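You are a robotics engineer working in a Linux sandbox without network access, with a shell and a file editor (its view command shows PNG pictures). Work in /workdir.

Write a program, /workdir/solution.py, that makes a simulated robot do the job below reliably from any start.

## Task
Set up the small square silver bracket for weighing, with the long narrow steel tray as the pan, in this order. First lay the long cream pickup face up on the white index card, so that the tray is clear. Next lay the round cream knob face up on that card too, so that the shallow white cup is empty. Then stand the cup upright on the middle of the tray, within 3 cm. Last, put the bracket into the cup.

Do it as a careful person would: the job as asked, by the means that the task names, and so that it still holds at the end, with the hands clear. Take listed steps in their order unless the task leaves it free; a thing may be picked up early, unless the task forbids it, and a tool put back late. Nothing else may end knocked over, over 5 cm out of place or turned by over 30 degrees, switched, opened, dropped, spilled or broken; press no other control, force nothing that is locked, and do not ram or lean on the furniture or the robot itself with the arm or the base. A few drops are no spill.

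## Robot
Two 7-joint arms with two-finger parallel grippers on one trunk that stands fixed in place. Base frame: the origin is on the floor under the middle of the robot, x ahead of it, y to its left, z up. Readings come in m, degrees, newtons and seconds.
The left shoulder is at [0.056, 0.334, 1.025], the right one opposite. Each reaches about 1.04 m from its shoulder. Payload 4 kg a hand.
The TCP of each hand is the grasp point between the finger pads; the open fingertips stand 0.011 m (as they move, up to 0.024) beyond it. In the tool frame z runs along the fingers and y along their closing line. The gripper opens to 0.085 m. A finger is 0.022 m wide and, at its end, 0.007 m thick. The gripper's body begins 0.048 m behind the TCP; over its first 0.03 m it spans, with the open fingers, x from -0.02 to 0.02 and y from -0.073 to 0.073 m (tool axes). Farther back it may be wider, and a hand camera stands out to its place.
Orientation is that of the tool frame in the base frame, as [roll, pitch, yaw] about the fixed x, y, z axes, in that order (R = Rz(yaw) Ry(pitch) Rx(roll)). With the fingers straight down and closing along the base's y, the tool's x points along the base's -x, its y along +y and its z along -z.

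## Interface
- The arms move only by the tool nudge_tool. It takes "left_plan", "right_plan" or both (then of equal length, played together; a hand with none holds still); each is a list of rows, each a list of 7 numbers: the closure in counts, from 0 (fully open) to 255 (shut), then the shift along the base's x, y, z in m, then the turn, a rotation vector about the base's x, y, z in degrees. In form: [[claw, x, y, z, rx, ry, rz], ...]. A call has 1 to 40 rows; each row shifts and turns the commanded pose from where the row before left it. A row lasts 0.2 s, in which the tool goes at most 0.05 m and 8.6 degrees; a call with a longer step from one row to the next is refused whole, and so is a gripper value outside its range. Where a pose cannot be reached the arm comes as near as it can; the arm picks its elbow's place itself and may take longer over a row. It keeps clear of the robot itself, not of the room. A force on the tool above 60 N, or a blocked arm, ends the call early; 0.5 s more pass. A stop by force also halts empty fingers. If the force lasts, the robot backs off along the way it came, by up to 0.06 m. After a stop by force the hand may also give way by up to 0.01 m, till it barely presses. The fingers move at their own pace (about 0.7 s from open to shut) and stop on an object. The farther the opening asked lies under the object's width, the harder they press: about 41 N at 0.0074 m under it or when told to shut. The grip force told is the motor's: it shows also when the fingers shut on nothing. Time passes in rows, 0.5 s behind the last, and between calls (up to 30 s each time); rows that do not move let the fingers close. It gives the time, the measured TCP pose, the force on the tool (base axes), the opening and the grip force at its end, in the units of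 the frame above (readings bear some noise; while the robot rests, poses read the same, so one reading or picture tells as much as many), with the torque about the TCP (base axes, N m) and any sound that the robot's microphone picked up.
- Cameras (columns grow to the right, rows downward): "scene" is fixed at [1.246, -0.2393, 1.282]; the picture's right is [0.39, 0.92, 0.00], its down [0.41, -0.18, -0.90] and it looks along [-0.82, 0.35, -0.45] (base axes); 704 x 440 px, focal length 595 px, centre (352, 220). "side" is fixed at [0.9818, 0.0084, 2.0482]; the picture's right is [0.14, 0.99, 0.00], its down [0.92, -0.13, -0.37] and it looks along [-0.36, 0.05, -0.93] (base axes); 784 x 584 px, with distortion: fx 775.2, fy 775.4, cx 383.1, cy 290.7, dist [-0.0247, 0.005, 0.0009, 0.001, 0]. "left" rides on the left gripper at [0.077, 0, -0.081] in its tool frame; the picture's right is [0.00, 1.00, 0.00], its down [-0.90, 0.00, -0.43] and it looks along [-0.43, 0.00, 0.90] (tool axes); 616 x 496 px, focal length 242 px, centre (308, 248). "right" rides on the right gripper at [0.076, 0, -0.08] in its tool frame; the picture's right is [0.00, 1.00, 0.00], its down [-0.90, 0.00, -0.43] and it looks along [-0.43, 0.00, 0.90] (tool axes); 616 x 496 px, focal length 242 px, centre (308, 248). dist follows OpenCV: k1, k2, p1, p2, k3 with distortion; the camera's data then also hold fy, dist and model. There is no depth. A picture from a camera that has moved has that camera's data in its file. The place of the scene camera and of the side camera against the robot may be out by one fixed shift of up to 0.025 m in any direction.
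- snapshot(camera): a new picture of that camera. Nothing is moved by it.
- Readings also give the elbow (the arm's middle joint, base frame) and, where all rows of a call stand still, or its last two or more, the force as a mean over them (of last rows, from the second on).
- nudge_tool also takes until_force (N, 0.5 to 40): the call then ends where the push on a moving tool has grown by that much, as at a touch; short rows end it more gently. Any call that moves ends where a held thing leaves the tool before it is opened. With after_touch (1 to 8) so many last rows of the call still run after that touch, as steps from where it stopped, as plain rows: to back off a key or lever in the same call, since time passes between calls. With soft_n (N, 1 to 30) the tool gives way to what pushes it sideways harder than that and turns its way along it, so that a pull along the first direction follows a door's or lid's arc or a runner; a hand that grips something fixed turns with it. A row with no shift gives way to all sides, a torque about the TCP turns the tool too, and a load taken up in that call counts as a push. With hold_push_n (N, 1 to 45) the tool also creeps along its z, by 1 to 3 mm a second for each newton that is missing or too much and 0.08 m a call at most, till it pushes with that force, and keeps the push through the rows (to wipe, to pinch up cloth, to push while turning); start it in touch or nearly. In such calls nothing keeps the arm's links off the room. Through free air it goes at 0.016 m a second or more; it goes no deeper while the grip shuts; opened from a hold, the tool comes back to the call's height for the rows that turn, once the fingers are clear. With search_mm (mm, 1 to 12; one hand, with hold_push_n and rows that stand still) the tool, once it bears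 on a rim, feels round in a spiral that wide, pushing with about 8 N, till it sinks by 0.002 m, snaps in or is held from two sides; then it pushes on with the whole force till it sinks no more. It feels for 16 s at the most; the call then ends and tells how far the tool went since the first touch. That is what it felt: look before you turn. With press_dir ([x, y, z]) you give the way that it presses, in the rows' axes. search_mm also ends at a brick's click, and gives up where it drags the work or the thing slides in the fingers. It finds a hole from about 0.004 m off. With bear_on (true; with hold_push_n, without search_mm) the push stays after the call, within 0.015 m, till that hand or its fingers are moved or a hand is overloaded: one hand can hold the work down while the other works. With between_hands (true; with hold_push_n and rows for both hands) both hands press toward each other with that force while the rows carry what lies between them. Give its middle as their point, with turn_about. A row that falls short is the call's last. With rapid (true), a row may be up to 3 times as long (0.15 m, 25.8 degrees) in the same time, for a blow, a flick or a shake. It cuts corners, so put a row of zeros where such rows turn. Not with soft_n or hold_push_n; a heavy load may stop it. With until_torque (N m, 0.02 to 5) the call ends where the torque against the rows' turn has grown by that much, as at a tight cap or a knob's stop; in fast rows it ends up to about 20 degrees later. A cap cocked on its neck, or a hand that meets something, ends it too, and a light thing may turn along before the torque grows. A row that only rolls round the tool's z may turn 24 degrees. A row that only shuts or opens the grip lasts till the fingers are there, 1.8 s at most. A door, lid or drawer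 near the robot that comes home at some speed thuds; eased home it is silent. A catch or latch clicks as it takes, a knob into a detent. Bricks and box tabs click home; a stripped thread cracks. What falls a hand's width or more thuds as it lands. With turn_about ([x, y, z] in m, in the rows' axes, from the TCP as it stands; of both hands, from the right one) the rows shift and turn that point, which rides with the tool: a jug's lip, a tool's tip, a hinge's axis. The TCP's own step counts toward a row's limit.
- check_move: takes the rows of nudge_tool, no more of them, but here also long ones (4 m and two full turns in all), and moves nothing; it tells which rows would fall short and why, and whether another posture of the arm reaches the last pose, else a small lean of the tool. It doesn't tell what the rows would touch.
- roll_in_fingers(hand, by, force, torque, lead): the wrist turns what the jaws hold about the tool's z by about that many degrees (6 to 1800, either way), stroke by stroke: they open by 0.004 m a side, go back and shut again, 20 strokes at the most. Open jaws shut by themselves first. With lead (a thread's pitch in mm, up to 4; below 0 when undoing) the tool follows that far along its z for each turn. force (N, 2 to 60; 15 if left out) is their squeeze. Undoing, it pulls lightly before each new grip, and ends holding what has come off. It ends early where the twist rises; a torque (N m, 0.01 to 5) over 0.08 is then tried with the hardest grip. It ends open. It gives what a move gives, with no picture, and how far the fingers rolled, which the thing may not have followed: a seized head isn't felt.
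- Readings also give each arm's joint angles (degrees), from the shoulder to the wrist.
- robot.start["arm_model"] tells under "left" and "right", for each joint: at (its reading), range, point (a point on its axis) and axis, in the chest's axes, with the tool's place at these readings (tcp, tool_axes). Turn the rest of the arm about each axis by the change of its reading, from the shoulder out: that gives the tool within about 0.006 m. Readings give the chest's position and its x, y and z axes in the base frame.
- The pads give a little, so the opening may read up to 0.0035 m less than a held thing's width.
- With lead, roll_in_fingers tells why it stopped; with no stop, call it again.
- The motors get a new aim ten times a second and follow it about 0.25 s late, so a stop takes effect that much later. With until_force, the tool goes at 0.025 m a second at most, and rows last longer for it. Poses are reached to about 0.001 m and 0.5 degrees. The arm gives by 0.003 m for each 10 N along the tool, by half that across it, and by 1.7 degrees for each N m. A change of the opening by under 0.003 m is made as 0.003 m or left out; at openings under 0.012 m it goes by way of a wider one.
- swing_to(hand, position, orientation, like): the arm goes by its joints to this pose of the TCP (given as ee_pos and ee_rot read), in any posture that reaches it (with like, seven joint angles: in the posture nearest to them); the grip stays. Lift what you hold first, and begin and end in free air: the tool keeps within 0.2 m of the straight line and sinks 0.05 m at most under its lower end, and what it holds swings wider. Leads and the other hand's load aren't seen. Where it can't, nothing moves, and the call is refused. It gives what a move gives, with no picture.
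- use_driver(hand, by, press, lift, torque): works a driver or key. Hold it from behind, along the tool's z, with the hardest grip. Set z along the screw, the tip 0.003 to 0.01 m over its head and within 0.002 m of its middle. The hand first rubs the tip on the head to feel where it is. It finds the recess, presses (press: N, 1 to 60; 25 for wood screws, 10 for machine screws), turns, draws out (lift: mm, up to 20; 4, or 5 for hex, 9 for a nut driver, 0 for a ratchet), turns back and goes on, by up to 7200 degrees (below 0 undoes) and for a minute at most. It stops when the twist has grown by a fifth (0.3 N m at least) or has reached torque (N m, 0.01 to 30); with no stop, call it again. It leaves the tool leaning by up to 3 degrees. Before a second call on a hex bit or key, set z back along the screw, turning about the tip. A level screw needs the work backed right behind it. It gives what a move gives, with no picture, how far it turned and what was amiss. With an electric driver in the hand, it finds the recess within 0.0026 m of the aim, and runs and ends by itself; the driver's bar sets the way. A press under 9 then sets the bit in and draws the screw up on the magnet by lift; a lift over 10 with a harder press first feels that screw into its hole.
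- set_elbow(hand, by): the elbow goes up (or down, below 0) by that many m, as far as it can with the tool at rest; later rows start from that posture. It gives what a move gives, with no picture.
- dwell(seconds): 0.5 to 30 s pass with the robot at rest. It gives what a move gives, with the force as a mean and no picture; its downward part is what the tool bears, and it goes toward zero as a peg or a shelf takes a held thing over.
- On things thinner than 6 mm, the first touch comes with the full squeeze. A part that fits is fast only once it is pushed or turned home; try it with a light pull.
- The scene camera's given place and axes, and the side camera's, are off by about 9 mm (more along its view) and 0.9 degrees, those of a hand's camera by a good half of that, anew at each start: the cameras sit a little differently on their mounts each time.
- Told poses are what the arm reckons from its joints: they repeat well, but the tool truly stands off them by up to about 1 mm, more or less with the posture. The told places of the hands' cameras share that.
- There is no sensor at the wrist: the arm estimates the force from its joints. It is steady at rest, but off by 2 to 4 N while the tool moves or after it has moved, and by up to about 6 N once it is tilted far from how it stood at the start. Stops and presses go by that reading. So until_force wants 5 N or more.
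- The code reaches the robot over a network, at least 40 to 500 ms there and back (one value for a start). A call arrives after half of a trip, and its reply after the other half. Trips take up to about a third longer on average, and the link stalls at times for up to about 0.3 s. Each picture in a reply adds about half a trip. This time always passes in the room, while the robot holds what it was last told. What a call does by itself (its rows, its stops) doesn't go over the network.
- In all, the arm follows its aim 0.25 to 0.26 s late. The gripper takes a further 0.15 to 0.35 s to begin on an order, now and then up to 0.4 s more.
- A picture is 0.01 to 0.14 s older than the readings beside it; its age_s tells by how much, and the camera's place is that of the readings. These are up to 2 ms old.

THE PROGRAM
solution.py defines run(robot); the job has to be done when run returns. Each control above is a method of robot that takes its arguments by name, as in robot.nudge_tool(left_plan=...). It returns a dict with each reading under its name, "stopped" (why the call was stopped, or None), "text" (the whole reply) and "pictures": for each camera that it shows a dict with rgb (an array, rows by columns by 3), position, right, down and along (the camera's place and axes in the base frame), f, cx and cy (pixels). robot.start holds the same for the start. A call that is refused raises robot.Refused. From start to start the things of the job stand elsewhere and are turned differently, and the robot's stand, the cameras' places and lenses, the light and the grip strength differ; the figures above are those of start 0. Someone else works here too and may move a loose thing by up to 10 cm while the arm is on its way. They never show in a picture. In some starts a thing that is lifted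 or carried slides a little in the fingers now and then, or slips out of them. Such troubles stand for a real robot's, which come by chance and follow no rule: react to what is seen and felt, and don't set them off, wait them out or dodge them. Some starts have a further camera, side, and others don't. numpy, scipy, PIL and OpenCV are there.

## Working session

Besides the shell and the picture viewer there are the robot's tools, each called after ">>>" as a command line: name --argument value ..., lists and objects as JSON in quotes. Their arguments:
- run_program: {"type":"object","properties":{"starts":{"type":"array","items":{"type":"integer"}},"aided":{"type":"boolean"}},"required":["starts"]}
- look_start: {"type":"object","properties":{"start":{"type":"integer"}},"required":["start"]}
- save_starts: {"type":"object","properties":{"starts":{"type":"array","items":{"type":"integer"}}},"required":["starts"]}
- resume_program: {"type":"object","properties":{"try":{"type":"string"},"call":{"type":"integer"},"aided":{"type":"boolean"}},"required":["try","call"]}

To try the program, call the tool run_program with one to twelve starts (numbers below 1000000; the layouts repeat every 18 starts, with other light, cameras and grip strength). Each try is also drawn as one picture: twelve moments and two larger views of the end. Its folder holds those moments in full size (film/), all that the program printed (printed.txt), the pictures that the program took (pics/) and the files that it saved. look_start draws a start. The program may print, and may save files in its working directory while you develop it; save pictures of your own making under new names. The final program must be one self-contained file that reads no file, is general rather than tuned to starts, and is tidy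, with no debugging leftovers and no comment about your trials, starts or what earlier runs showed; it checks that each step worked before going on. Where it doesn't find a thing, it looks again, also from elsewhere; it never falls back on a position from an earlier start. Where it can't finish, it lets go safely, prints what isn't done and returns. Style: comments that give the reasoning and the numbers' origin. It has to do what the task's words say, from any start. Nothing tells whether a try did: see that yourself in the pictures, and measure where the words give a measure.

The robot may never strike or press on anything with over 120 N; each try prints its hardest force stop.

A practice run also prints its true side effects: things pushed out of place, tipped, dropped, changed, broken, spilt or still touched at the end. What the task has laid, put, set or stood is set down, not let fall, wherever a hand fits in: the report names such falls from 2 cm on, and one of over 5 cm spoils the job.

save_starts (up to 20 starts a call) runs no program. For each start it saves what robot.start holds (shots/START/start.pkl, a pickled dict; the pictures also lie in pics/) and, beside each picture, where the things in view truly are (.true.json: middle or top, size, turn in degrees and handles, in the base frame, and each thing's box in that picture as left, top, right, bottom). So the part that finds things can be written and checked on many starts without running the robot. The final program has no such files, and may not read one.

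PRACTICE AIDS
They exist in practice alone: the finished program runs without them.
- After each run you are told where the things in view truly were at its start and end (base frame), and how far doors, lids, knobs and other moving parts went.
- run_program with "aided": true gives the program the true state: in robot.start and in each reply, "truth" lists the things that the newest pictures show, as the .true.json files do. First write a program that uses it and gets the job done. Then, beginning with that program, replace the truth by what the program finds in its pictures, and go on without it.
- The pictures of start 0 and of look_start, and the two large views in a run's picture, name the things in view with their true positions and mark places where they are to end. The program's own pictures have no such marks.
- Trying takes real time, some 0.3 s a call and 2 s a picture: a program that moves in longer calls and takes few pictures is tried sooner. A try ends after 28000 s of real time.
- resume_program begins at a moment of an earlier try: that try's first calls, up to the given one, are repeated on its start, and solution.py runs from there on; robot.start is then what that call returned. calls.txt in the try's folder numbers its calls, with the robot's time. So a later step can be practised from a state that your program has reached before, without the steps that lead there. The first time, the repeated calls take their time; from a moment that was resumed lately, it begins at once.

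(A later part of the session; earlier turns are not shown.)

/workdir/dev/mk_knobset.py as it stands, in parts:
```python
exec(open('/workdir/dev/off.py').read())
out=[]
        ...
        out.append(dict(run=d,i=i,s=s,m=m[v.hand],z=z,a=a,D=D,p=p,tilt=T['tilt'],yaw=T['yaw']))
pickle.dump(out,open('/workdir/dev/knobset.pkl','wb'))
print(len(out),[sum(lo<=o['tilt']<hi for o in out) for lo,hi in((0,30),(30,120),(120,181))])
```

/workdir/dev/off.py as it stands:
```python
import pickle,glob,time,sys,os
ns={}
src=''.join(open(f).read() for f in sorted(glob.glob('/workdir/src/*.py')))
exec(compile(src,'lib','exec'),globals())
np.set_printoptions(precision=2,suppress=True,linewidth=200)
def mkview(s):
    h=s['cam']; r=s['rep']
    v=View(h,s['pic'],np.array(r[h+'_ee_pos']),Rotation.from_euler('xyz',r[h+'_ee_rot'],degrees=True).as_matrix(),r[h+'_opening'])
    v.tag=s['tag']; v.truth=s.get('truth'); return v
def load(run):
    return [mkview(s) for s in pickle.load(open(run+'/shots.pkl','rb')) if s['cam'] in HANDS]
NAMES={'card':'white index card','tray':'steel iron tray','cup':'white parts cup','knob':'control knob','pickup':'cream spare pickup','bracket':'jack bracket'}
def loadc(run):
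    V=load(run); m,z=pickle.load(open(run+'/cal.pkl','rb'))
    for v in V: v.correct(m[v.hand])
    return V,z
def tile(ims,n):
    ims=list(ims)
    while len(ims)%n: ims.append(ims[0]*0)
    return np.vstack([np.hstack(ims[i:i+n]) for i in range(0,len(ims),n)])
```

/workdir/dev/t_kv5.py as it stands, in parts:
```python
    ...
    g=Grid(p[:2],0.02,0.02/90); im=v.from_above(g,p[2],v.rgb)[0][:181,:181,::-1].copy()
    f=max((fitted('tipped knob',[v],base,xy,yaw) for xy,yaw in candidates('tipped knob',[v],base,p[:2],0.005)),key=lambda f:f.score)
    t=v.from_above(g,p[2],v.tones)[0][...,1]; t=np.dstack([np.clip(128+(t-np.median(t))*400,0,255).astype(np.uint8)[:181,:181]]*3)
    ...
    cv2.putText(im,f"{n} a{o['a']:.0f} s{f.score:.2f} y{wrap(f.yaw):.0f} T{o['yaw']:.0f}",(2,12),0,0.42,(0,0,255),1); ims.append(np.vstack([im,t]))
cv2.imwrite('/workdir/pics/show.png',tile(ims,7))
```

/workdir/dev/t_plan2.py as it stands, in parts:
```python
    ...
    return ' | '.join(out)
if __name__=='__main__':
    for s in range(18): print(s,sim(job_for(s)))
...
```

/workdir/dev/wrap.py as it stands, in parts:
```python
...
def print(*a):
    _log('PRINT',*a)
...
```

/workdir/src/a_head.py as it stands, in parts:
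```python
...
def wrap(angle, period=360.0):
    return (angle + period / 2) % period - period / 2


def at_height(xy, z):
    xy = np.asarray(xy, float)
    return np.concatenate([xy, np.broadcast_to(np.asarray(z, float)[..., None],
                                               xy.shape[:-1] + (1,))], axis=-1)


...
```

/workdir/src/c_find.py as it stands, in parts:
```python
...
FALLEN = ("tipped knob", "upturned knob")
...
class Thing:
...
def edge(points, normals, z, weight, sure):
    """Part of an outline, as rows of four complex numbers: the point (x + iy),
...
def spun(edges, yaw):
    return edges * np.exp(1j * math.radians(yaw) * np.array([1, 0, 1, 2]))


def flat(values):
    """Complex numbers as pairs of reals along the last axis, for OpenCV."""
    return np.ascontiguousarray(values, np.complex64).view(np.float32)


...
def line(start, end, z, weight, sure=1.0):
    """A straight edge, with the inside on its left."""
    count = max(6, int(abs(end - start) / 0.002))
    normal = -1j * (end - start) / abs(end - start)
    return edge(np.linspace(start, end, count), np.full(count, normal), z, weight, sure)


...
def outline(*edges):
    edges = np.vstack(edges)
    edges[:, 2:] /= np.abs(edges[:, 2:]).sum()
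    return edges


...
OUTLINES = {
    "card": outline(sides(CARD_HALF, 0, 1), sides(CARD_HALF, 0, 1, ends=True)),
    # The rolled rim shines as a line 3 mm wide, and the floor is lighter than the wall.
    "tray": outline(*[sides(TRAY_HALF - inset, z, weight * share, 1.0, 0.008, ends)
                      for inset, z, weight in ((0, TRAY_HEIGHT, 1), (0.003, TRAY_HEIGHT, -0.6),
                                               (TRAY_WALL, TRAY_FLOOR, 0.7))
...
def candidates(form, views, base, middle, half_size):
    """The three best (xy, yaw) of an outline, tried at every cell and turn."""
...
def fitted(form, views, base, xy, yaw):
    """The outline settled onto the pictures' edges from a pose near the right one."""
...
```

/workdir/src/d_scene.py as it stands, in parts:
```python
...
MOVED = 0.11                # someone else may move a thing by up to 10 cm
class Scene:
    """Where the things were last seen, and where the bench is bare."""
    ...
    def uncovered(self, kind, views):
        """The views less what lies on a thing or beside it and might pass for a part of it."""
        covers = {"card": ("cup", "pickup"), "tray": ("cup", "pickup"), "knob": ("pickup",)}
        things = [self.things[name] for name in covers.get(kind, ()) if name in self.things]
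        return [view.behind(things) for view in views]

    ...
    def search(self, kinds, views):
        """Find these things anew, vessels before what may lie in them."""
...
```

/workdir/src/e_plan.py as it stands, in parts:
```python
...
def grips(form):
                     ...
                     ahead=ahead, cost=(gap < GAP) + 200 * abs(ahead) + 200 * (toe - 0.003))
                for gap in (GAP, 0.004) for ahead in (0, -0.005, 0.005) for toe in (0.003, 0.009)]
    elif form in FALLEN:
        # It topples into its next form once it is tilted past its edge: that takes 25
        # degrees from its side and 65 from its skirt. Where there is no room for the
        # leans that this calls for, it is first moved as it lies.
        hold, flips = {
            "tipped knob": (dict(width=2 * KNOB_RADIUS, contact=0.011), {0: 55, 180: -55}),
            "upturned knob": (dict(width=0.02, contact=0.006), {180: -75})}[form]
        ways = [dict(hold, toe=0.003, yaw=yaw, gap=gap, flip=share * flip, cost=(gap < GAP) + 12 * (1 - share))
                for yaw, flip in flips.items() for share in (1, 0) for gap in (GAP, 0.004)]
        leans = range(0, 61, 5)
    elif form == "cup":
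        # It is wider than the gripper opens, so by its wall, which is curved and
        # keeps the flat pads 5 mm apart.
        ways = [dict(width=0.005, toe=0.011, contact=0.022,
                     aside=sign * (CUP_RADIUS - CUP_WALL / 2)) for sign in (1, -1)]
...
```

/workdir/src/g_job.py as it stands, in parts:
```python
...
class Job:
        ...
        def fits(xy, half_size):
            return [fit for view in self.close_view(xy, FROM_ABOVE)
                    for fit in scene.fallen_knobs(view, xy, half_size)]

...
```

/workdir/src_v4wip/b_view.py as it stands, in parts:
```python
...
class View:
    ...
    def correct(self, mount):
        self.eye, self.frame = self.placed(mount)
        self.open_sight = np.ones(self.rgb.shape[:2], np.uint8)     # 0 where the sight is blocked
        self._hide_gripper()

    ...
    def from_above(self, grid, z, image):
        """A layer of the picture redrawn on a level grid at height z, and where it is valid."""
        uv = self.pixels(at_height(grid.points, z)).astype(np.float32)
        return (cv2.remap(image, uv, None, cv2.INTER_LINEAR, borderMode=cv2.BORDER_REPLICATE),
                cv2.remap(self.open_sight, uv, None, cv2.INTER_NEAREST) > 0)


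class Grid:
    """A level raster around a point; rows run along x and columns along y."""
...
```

```bash
cd /workdir && cat dev/x_slip.py && cat > dev/t_kv6.py <<'EOF'
exec(open('/workdir/dev/off.py').read())
K=pickle.load(open('/workdir/dev/knobset.pkl','rb')); ims=[];seen=set()
print(K[0]['s']['truth']['control knob'])
for n,o in enumerate(K):
    key=(o['run'],*np.round(o['p'],2))
    if not(30<o['tilt'] and o['a']<12) or key in seen: continue
    seen.add(key); v=mkview(o['s']); v.correct(o['m']); p=o['p']
    g=Grid(p[:2],0.018,0.018/100); im=v.from_above(g,p[2],v.rgb)[0][:201,:201,::-1].copy()
    cv2.putText(im,f"{n} a{o['a']:.0f} D{o['D']:.2f} t{o['tilt']}",(2,12),0,0.42,(0,0,255),1); ims.append(im)
print(len(ims))
cv2.imwrite('/workdir/pics/show.png',tile(ims,6))
EOF
python3 dev/t_kv6.py
```

```text
# dev only: let go of carried things at random, to exercise the recoveries
_rng=np.random.default_rng(int(abs(np.random.default_rng().integers(1e6)))); _drops={}
_DROPS=dict(pickup=2,knob=3,cup=1,bracket=2)
_go=Arms.go_along
def _go_along(self,paths):
    j=_S['job']
    if j and j.held and _S['tag'].startswith('carry') and _drops.get(j.held[1].kind,0)<_DROPS[j.held[1].kind]:
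        h,g=j.held; path=paths[h]; _drops[g.kind]=_drops.get(g.kind,0)+1
        z=np.array([p.tcp[2] for p in path]); w=np.maximum(z-z.min()+0.003,0)**1.5; w[:3]=0
        k=int(_rng.choice(len(path),p=w/w.sum())); a=max(0,min(k,len(path))-30)
        if a: _go(self,{h:path[:a]})
        rows=self._rows(h,path[a:k+1]); self.claw[h]=claw_counts(g.opening)
        for r in rows[-3:]: r[0]=self.claw[h]
        self.readings=j.arms.robot.nudge_tool(**{h+'_plan':rows})
        p=self.pose(h); T=j.scene.things; T[g.kind]=replace(T[g.kind],xy=(p.tcp-turned(g.tcp,p.heading)[0])[:2])
        j.let_go(); self.view(h); t=_S['truth'][_N[g.kind]]
        _log('PRINT DROP',g.kind,f'row {k}/{len(path)} h{(p.tcp[2]-g.tcp[2]-0.8)*1000:.0f}','->',t['centre'],'tilt',t['tilt'])
        raise Trouble('dev drop')
    return _go(self,paths)
Arms.go_along=_go_along
{'name': 'control knob', 'centre': [0.625, 0.38, 0.81], 'size': [0.024, 0.023, 0.012], 'yaw': -90.0, 'tilt': 0, 'foot_top_z': [0.804, 0.816]}
12
```

View /workdir/pics/show.png

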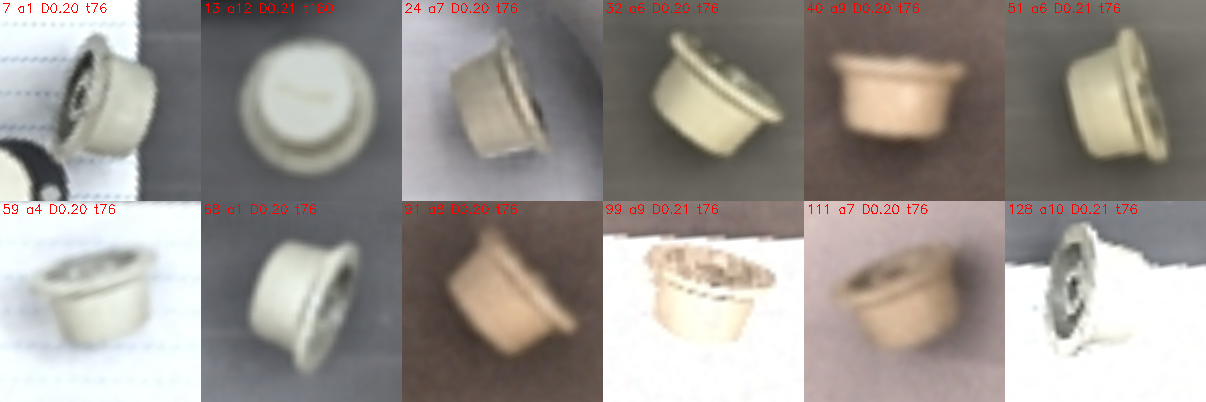

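```bash
cd /workdir && cat > dev/t_ks.py <<'EOF'
import glob,re,numpy as np
good=[];bad=[]
for f in sorted(glob.glob('/workdir/runs/0[1-3]*/log.txt')):
    if int(f.split('/')[3][:3])<17: continue
    for l in open(f):
        m=re.search(r'find#(\d+)/(\d+)\s+knob \[.*?sc([\d.]+) seen([\d.]+) \| err \[(.*?)\].*tilt(\d+)',l)
        if m:
            e=np.linalg.norm([float(x) for x in m[5].split()]); r=(float(m[3]),float(m[4]),int(m[2]),round(e),int(m[6]),f.split('/')[3],m[1])
            (good if e<5 and r[4]<20 else bad).append(r)
good.sort(); bad.sort(reverse=True)
print(len(good),np.percentile([g[0] for g in good],[1,5,10,25,50,90])); 
for g in good[:14]: print(g)
print(len(bad))
for g in bad[:16]: print(g)
EOF
python3 dev/t_ks.py
```

```text
352 [0.5753 0.64   0.66   0.7    0.75   0.87  ]
(0.46, 0.92, 12, 1, 0, '020_start19', '11')
(0.46, 0.92, 12, 1, 0, '020_start19', '11')
(0.55, 0.97, 4, 1, 0, '020_start2047', '43')
(0.56, 0.96, 4, 1, 0, '020_start19', '17')
(0.59, 0.99, 4, 2, 0, '036_start4007', '17')
(0.59, 1.0, 4, 1, 0, '027_start3003', '31')
(0.59, 1.0, 4, 1, 0, '027_start3003', '42')
(0.6, 0.96, 4, 2, 0, '020_start2037', '37')
(0.6, 0.98, 4, 2, 0, '020_start2037', '25')
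(0.6, 0.99, 4, 1, 0, '027_start3003', '49')
(0.62, 0.99, 4, 2, 0, '020_start2056', '36')
(0.62, 1.0, 4, 1, 0, '023_start21', '15')
(0.62, 1.0, 4, 1, 0, '031_start4001', '27')
(0.63, 0.96, 4, 1, 0, '020_start19', '37')
8
(0.66, 0.99, 1, 8, 76, '036_start4000', '40')
(0.52, 1.0, 1, 5, 76, '036_start4000', '104')
(0.5, 1.0, 4, 6, 76, '036_start4007', '30')
(0.5, 0.97, 1, 6, 76, '036_start4002', '118')
(0.46, 0.98, 1, 7, 76, '036_start4002', '117')
(0.45, 0.98, 1, 9, 76, '036_start4000', '39')
(0.43, 1.0, 4, 5, 76, '036_start4007', '36')
(0.37, 0.84, 1, 7, 180, '036_start4002', '142')
```

```bash
cd /workdir && cat > dev/t_kv7.py <<'EOF'
exec(open('/workdir/dev/off.py').read())
import inspect
K=pickle.load(open('/workdir/dev/knobset.pkl','rb'))
def hoop(along,radius,weight,sure,half=1,step=0.003):
    s,c=math.sin(math.radians(14)),math.cos(math.radians(14))
    a=np.radians(np.linspace(-84,84,12)); up,y=half*np.cos(a),np.sin(a)
    n=-up+1j*s*y
    return edge(along*c-radius*(s*up-1j*y),n/abs(n),np.round((0.01+along*s+radius*c*up)/step)*step,weight,sure)
def T(w,sure=0,hs=1):
    fl=lambda sg:line(*[complex(-0.0058,-sg*0.0085),complex(0.0035,-sg*0.0098)][::sg],0.009,w[0],sure)
    parts=[fl(1),fl(-1),hoop(-0.006,0.0083,w[1],sure),hoop(0.006,0.012,w[2],sure,-1),hoop(0.0042,0.012,w[3],0),hoop(0.006,0.0095,-w[4],hs)]
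    if len(w)>5: parts+=[line(complex(0.004,-0.012),complex(0.0062,-0.012),0.012,w[5],sure),line(complex(0.0062,0.012),complex(0.004,0.012),0.012,w[5],sure)]
    return outline(*parts)
_ef=edge_field
MODE=['plain']
def edge_field(form,views,grid,z): return _ef(form if MODE[0]=='tint' else 'x',views,grid,z)
def best(form,v,base,xy,h=0.008): return max((fitted(form,[v],base,xy,yaw) for xy,yaw in candidates(form,[v],base,xy,h)),key=lambda f:f.score)
def prep(o):
    if 'v' not in o: o['v']=mkview(o['s']); o['v'].correct(o['m'])
    p=o['p']; return o['v'],p[2]-(.81 if 30<o['tilt']<120 else .806)+o['z'],p
if __name__=='__main__':
    OUTLINES['tipped knob']=T((1,1,.6,1,1,.2))
    ims=[]; sel=[(n,o) for n,o in enumerate(K) if 30<o['tilt']<120 and o['a']<16]
    print(len(sel))
    for n,o in sel[:32]:
        v,base,p=prep(o); f=best('tipped knob',v,base,p[:2]); u=best('knob',v,base,p[:2]); w=best('upturned knob',v,base,p[:2])
        g=Grid(p[:2],0.018,0.018/75); im=v.from_above(g,p[2],v.rgb)[0][:151,:151,::-1].copy()
        E=spun(OUTLINES['tipped knob'],f.yaw); P=at_height(f.xy+flat(E[:,:1]),base+E[:,1].real); P=v.eye+(P-v.eye)*((p[2]-v.eye[2])/(P[:,2:]-v.eye[2]))
        for q in (P[:,:2]-g.origin)/g.cell: cv2.circle(im,(int(q[1]),int(q[0])),1,(0,0,255),-1)
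        cv2.putText(im,f"{n} a{o['a']:.0f} {f.score:.2f} {u.score:.2f} {w.score:.2f}",(2,12),0,0.38,(255,0,0),1); ims.append(im)
    cv2.imwrite('/workdir/pics/show.png',tile(ims,8))
EOF
time python3 dev/t_kv7.py
```

```text
53
real	0m8.250s
user	0m8.269s
sys	0m0.112s
```

View /workdir/pics/show.png

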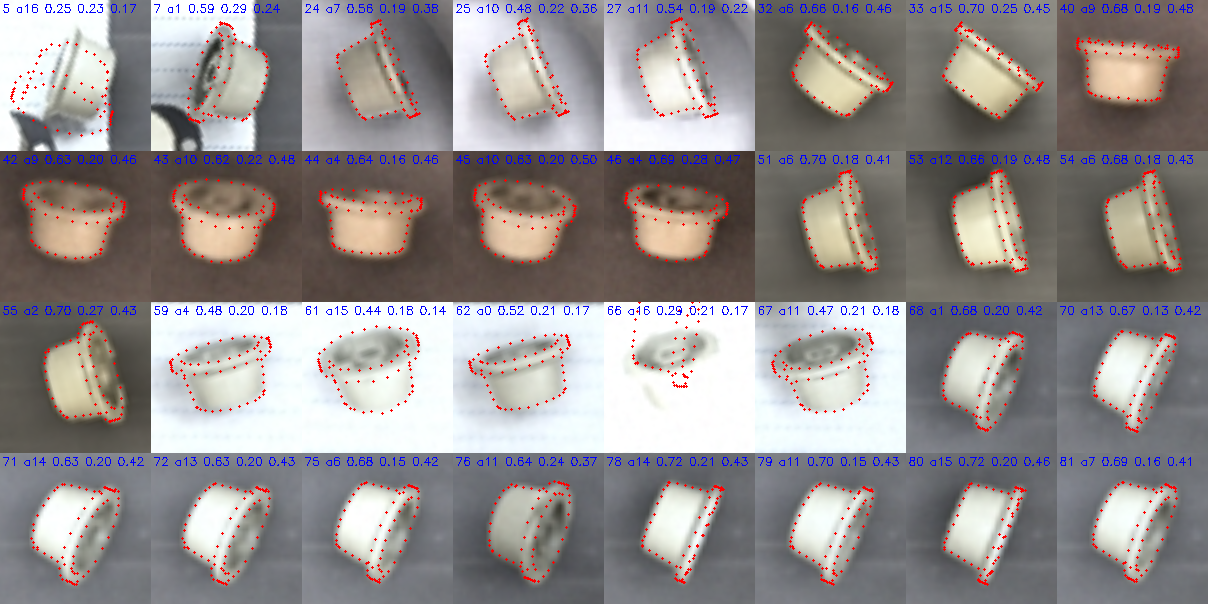

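```bash
cd /workdir && cat > dev/t_kv8.py <<'EOF'
__name__='x'; exec(open('/workdir/dev/t_kv7.py').read())
OUTLINES['tipped knob']=T((1,1,.6,1,1,.2))
tip=[(n,o) for n,o in enumerate(K) if 30<o['tilt']<120]
G={}
for n,o in tip:
    v,base,p=prep(o); o['f']=best('tipped knob',v,base,p[:2]); G.setdefault((o['run'],*np.round(p,2)),[]).append((n,o))
lab={}
for k,L in G.items():
    z=sum(np.exp(1j*np.radians(o['f'].yaw))*o['f'].score**3 for n,o in L); y=np.degrees(np.angle(z))
    c=[o['f'].yaw for n,o in L if abs(wrap(o['f'].yaw-y))<25]; y=y+np.median([wrap(a-y) for a in c]) if c else y
    print(k[0][-13:],round(y),' '.join(f"{n}:a{o['a']:.0f}/{o['f'].score:.2f}"+('' if abs(wrap(o['f'].yaw-y))<15 else f"!{wrap(o['f'].yaw-y):.0f}") for n,o in L))
    for n,o in L: lab[n]=y
pickle.dump(lab,open('/workdir/dev/knoblab.pkl','wb'))
for lo,hi in((0,30),(120,181)):
    print('tilt',lo)
    for n,o in enumerate(K):
        if lo<=o['tilt']<hi and (o['a']<20 or lo):
            v,base,p=prep(o); print(n,f"a{o['a']:.0f}",*[f"{best(f,v,base,p[:2]).score:.2f}" for f in ('knob',)+FALLEN],end=' | ')
    print()
EOF
time python3 dev/t_kv8.py
```

```text
027_start3001 -108 5:a16/0.25!95 6:a28/0.33!91 7:a1/0.59
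027_start3005 113 22:a19/0.38 23:a30/0.33!-96 24:a7/0.56 25:a10/0.48 26:a22/0.37 27:a11/0.54
029_start4000 143 32:a6/0.66 33:a15/0.70 34:a18/0.62
029_start4002 174 40:a9/0.68 41:a22/0.61 42:a9/0.63 43:a10/0.62 44:a4/0.64 45:a10/0.63 46:a4/0.69
036_start4000 105 51:a6/0.70 52:a20/0.58 53:a12/0.66 54:a6/0.68 55:a2/0.70 56:a26/0.58 57:a35/0.46
036_start4000 -165 59:a4/0.48 60:a16/0.36 61:a15/0.44 62:a0/0.52 63:a26/0.39 64:a25/0.24 65:a28/0.22!-103 66:a16/0.29!-111 67:a11/0.47
036_start4000 68 68:a1/0.68 69:a17/0.60 70:a13/0.67 71:a14/0.63 72:a13/0.63 73:a23/0.52 74:a29/0.49 75:a6/0.68 76:a11/0.64 77:a19/0.63 78:a14/0.72 79:a11/0.70 80:a15/0.72 81:a7/0.69 82:a32/0.45 83:a11/0.62 84:a27/0.54 85:a25/0.49
036_start4002 131 91:a8/0.68 92:a19/0.63 93:a14/0.64 94:a1/0.67 95:a14/0.65 96:a8/0.69 97:a24/0.56 98:a33/0.46
036_start4002 169 99:a9/0.47 100:a13/0.51 101:a20/0.48 102:a1/0.57 103:a13/0.51 104:a23/0.42 105:a27/0.28 106:a24/0.55 107:a30/0.41!164
036_start4002 -160 111:a7/0.44 112:a13/0.37 113:a19/0.46 114:a15/0.44 115:a27/0.30!114 116:a14/0.52 117:a1/0.53 118:a10/0.50 119:a5/0.51
036_start4007 -84 124:a22/0.57 125:a30/0.47 126:a33/0.45 127:a40/0.42!155
036_start4007 -99 128:a10/0.46 129:a18/0.50 130:a17/0.35 131:a22/0.41 132:a20/0.39 133:a20/0.42 134:a18/0.48 135:a9/0.41 136:a21/0.38 137:a9/0.39 138:a1/0.51 139:a27/0.43 140:a18/0.44
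tilt 0
0 a18 0.78 0.36 0.31 | 2 a18 0.84 0.45 0.53 | 8 a9 0.83 0.32 0.33 | 9 a15 0.83 0.39 0.41 | 10 a9 0.83 0.39 0.37 | 11 a15 0.82 0.37 0.39 | 12 a9 0.82 0.40 0.42 | 20 a1 0.85 0.37 0.40 | 21 a5 0.85 0.39 0.42 | 58 a20 0.86 0.45 0.55 | 
tilt 120
13 a12 0.25 0.38 0.79 | 14 a24 0.36 0.38 0.77 | 15 a6 0.14 0.37 0.81 | 16 a25 0.38 0.41 0.82 | 17 a27 0.34 0.43 0.80 | 18 a31 0.34 0.41 0.75 | 108 a30 0.31 0.39 0.75 | 109 a32 0.33 0.45 0.77 | 110 a40 0.31 0.46 0.70 | 
real	0m27.619s
user	0m27.479s
sys	0m0.296s
```

```bash
cd /workdir && cat > dev/t_kv9.py <<'EOF'
__name__='x'; exec(open('/workdir/dev/t_kv7.py').read())
OUTLINES['tipped knob']=T((1,1,.6,1,1,.2))
lab=pickle.load(open('/workdir/dev/knoblab.pkl','rb')); rng=np.random.default_rng(0); ims=[]
def scene(o):
    S=Scene(); S.bench=o['z']
    for k,nm in NAMES.items():
        t=o['s']['truth'].get(nm)
        if t: S.things[k]=Thing(k,np.array(t['centre'][:2]),t['yaw']+(90 if t['size'][1]>t['size'][0]*1.2 else 0),t['foot_top_z'][0]-.8+o['z'])
    return S
for n,o in enumerate(K):
    if not(30<o['tilt']<120) or o['D']<0.19 : continue
    v,base,p=prep(o); S=scene(o); V=S.uncovered('knob',[v])
    F=sorted(S.fits('tipped knob',V,p[:2]+rng.uniform(-.04,.04,2),MOVED),key=lambda f:-f.score)
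    ok=[np.linalg.norm(f.xy-p[:2])<0.008 for f in F]; r=ok.index(True) if any(ok) else -1
    fp=next(f for f,k in zip(F,ok) if not k)
    print(n,f"a{o['a']:.0f} r{r} {F[r].score if r>=0 else 0:.2f} fp{fp.score:.2f}",end=' | ')
    g=Grid(fp.xy,0.025,0.025/60); im=v.from_above(g,fp.base+.01,v.rgb)[0][:121,:121,::-1].copy(); cv2.putText(im,f"{n} {fp.score:.2f}",(2,12),0,0.42,(0,0,255),1); ims.append(im)
cv2.imwrite('/workdir/pics/show.png',tile(ims,10))
EOF
time python3 dev/t_kv9.py
```

```text
5 a16 r-1 0.00 fp0.41 | 6 a28 r-1 0.00 fp0.36 | 7 a1 r0 0.54 fp0.34 | 22 a19 r0 0.38 fp0.31 | 23 a30 r1 0.34 fp0.38 | 24 a7 r0 0.56 fp0.30 | 25 a10 r0 0.49 fp0.28 | 26 a22 r0 0.37 fp0.36 | 27 a11 r0 0.54 fp0.31 | 32 a6 r0 0.67 fp0.34 | 33 a15 r0 0.70 fp0.32 | Traceback (most recent call last):
  File "/workdir/dev/t_kv9.py", line 15, in <module>
    fp=next(f for f,k in zip(F,ok) if not k)
StopIteration

real	0m19.567s
user	0m19.626s
sys	0m0.100s
```

View /workdir/pics/show.png

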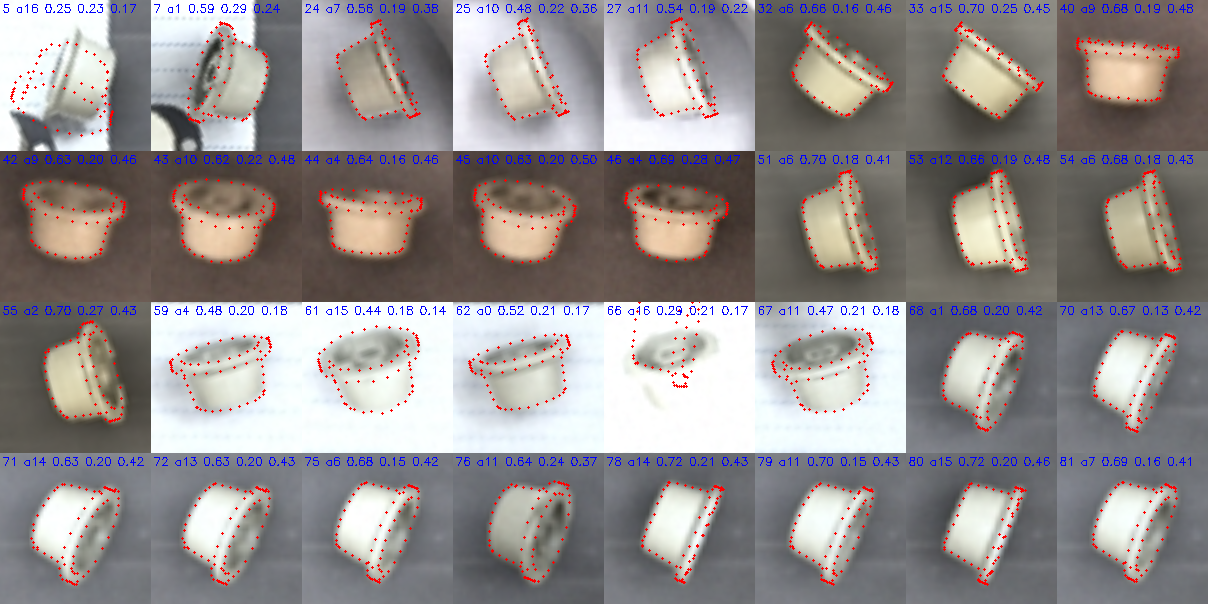

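```bash
cd /workdir && sed -i 's/fp=next(f for f,k in zip(F,ok) if not k)/fp=next((f for f,k in zip(F,ok) if not k),replace(F[0],score=0))/' dev/t_kv9.py && time python3 dev/t_kv9.py
```

```text
5 a16 r-1 0.00 fp0.41 | 6 a28 r-1 0.00 fp0.36 | 7 a1 r0 0.54 fp0.34 | 22 a19 r0 0.38 fp0.31 | 23 a30 r1 0.34 fp0.38 | 24 a7 r0 0.56 fp0.30 | 25 a10 r0 0.49 fp0.28 | 26 a22 r0 0.37 fp0.36 | 27 a11 r0 0.54 fp0.31 | 32 a6 r0 0.67 fp0.34 | 33 a15 r0 0.70 fp0.32 | 34 a18 r0 0.63 fp0.00 | 40 a9 r0 0.68 fp0.21 | 41 a22 r0 0.61 fp0.00 | 42 a9 r0 0.65 fp0.00 | 43 a10 r0 0.62 fp0.00 | 44 a4 r0 0.64 fp0.00 | 45 a10 r0 0.63 fp0.00 | 51 a6 r0 0.70 fp0.34 | 52 a20 r0 0.60 fp0.28 | 53 a12 r0 0.66 fp0.21 | 54 a6 r0 0.68 fp0.21 | 55 a2 r0 0.71 fp0.32 | 59 a4 r0 0.48 fp0.37 | 60 a16 r3 0.36 fp0.37 | 61 a15 r0 0.44 fp0.37 | 62 a0 r0 0.52 fp0.34 | 63 a26 r1 0.38 fp0.38 | 64 a25 r-1 0.00 fp0.33 | 65 a28 r-1 0.00 fp0.36 | 66 a16 r-1 0.00 fp0.37 | 68 a1 r0 0.69 fp0.37 | 69 a17 r0 0.59 fp0.33 | 70 a13 r0 0.67 fp0.33 | 71 a14 r0 0.63 fp0.32 | 72 a13 r0 0.63 fp0.35 | 75 a6 r0 0.68 fp0.36 | 76 a11 r0 0.64 fp0.34 | 77 a19 r0 0.63 fp0.34 | 78 a14 r0 0.71 fp0.34 | 79 a11 r0 0.70 fp0.34 | 80 a15 r0 0.72 fp0.35 | 81 a7 r0 0.68 fp0.36 | 82 a32 r0 0.46 fp0.35 | 83 a11 r0 0.61 fp0.37 | 84 a27 r0 0.55 fp0.36 | 85 a25 r0 0.49 fp0.31 | 91 a8 r0 0.68 fp0.23 | 92 a19 r0 0.63 fp0.29 | 93 a14 r0 0.64 fp0.00 | 94 a1 r0 0.66 fp0.00 | 95 a14 r0 0.65 fp0.00 | 96 a8 r0 0.69 fp0.00 | 99 a9 r0 0.46 fp0.42 | 100 a13 r0 0.50 fp0.35 | 101 a20 r0 0.48 fp0.29 | 102 a1 r0 0.57 fp0.36 | 103 a13 r0 0.51 fp0.32 | 104 a23 r0 0.43 fp0.32 | 105 a27 r-1 0.00 fp0.33 | 111 a7 r0 0.44 fp0.32 | 112 a13 r3 0.30 fp0.36 | 113 a19 r0 0.47 fp0.26 | 114 a15 r0 0.45 fp0.28 | 115 a27 r-1 0.00 fp0.33 | 116 a14 r0 0.52 fp0.27 | 117 a1 r0 0.53 fp0.34 | 118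 a10 r0 0.50 fp0.30 | 128 a10 r0 0.46 fp0.39 | 129 a18 r0 0.51 fp0.36 | 130 a17 r1 0.35 fp0.37 | 131 a22 r0 0.41 fp0.32 | 132 a20 r-1 0.00 fp0.33 | 133 a20 r0 0.42 fp0.40 | 134 a18 r-1 0.00 fp0.32 | 135 a9 r-1 0.00 fp0.34 | 136 a21 r-1 0.00 fp0.35 | 137 a9 r-1 0.00 fp0.37 | 138 a1 r0 0.52 fp0.33 | 139 a27 r0 0.42 fp0.29 | 140 a18 r-1 0.00 fp0.32 | 
real	1m47.682s
user	1m47.571s
sys	0m0.248s
```

View /workdir/pics/show.png

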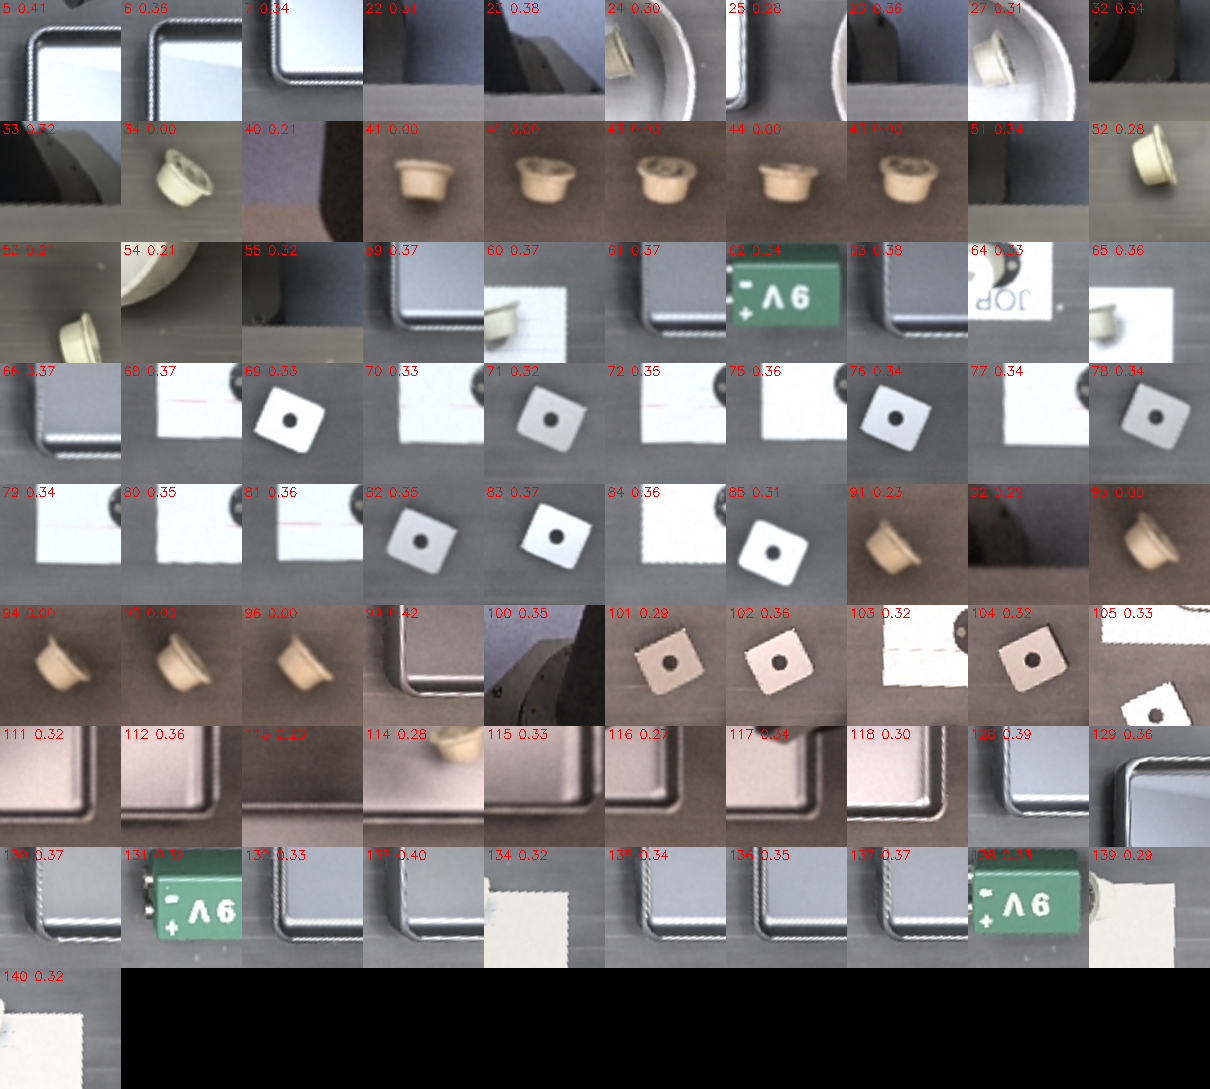

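```bash
cd /workdir && cat > dev/t_kv10.py <<'EOF'
__name__='x'; exec(open('/workdir/dev/t_kv7.py').read())
W=eval(sys.argv[1]); OUTLINES['tipped knob']=T(*W)
lab=pickle.load(open('/workdir/dev/knoblab.pkl','rb')); rng=np.random.default_rng(0); G={}
def scene(o):
    S=Scene(); S.bench=o['z']
    for k,nm in NAMES.items():
        t=o['s']['truth'].get(nm)
        if t: S.things[k]=Thing(k,np.array(t['centre'][:2]),t['yaw']+(90 if t['size'][1]>t['size'][0]*1.2 else 0),t['foot_top_z'][0]-.8+o['z'])
    return S
for n,o in enumerate(K):
    if 30<o['tilt']<120 and o['D']>0.19: G.setdefault((o['run'],*np.round(o['p'],2)),[]).append((n,o))
for k,L in G.items():
    if len(L)<3: continue
    print(k[0][-13:],end=' ')
    for t in range(1 if len(L)<5 else 4 if L[0][0] in(59,99,111,128) else 1):
        sel=[L[i] for i in rng.choice(len(L),3,replace=False)]; o=sel[0][1]; _,base,p=prep(o); S=scene(o)
        V=S.uncovered('knob',[prep(o)[0] for n,o in sel])
        F=sorted(S.fits('tipped knob',V,p[:2]+rng.uniform(-.04,.04,2),MOVED),key=lambda f:-f.score)
        ok=[np.linalg.norm(f.xy-p[:2])<0.006 and abs(wrap(f.yaw-lab[sel[0][0]]))<20 for f in F]; r=ok.index(True) if any(ok) else -1
        fp=next((f for f,k in zip(F,ok) if not k),replace(F[0],score=0))
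        print(','.join(str(n) for n,o in sel),f"r{r} {F[r].score if r>=0 else 0:.2f} fp{fp.score:.2f}"+('*' if np.linalg.norm(fp.xy-p[:2])<.015 else ''),end=' | ')
    print()
EOF
(python3 dev/t_kv10.py "((1,1,.6,1,1,.2),)" > /tmp/a.txt &  python3 dev/t_kv10.py "((1,1,.6,.7,2,.2),)" > /tmp/b.txt; wait); cat /tmp/a.txt; echo; cat /tmp/b.txt
```

```text
027_start3001 7,5,6 r-1 0.00 fp0.31 | 
027_start3005 22,26,25 r0 0.42 fp0.30* | 
029_start4000 33,32,34 r0 0.65 fp0.26* | 
029_start4002 43,42,40 r0 0.65 fp0.31* | 
036_start4000 53,55,51 r0 0.68 fp0.31 | 
036_start4000 61,64,59 r0 0.41 fp0.30 | 65,61,66 r0 0.39 fp0.32 | 65,63,62 r0 0.38 fp0.27 | 61,62,65 r0 0.42 fp0.31 | 
036_start4000 80,79,82 r0 0.61 fp0.26 | 
036_start4002 92,94,96 r0 0.66 fp0.36 | 
036_start4002 100,104,101 r0 0.46 fp0.30 | 99,103,104 r0 0.45 fp0.28 | 103,99,100 r0 0.49 fp0.28 | 103,105,99 r0 0.48 fp0.28 | 
036_start4002 116,118,112 r0 0.45 fp0.26 | 114,115,117 r0 0.38 fp0.25 | 116,115,117 r0 0.39 fp0.26 | 114,116,117 r0 0.48 fp0.26 | 
036_start4007 133,131,137 r0 0.43 fp0.26 | 129,136,140 r-1 0.00 fp0.28 | 138,128,140 r0 0.49 fp0.36 | 138,132,140 r0 0.44 fp0.31 | 

027_start3001 7,5,6 r-1 0.00 fp0.34 | 
027_start3005 22,26,25 r0 0.42 fp0.34* | 
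029_start4000 33,32,34 r0 0.67 fp0.28* | 
029_start4002 43,42,40 r0 0.67 fp0.32 | 
036_start4000 53,55,51 r0 0.69 fp0.33 | 
036_start4000 61,64,59 r0 0.45 fp0.35 | 65,61,66 r0 0.41 fp0.37 | 65,63,62 r-1 0.00 fp0.27 | 61,62,65 r0 0.42 fp0.35 | 
036_start4000 80,79,82 r0 0.63 fp0.28 | 
036_start4002 92,94,96 r0 0.68 fp0.36 | 
036_start4002 100,104,101 r0 0.48 fp0.24 | 99,103,104 r0 0.49 fp0.29 | 103,99,100 r0 0.50 fp0.31 | 103,105,99 r0 0.50 fp0.27 | 
036_start4002 116,118,112 r0 0.45 fp0.29 | 114,115,117 r0 0.36 fp0.26* | 116,115,117 r0 0.37 fp0.24 | 114,116,117 r0 0.52 fp0.25 | 
036_start4007 133,131,137 r0 0.47 fp0.30 | 129,136,140 r-1 0.00 fp0.33 | 138,128,140 r0 0.51 fp0.40 | 138,132,140 r0 0.43 fp0.34 | 
```

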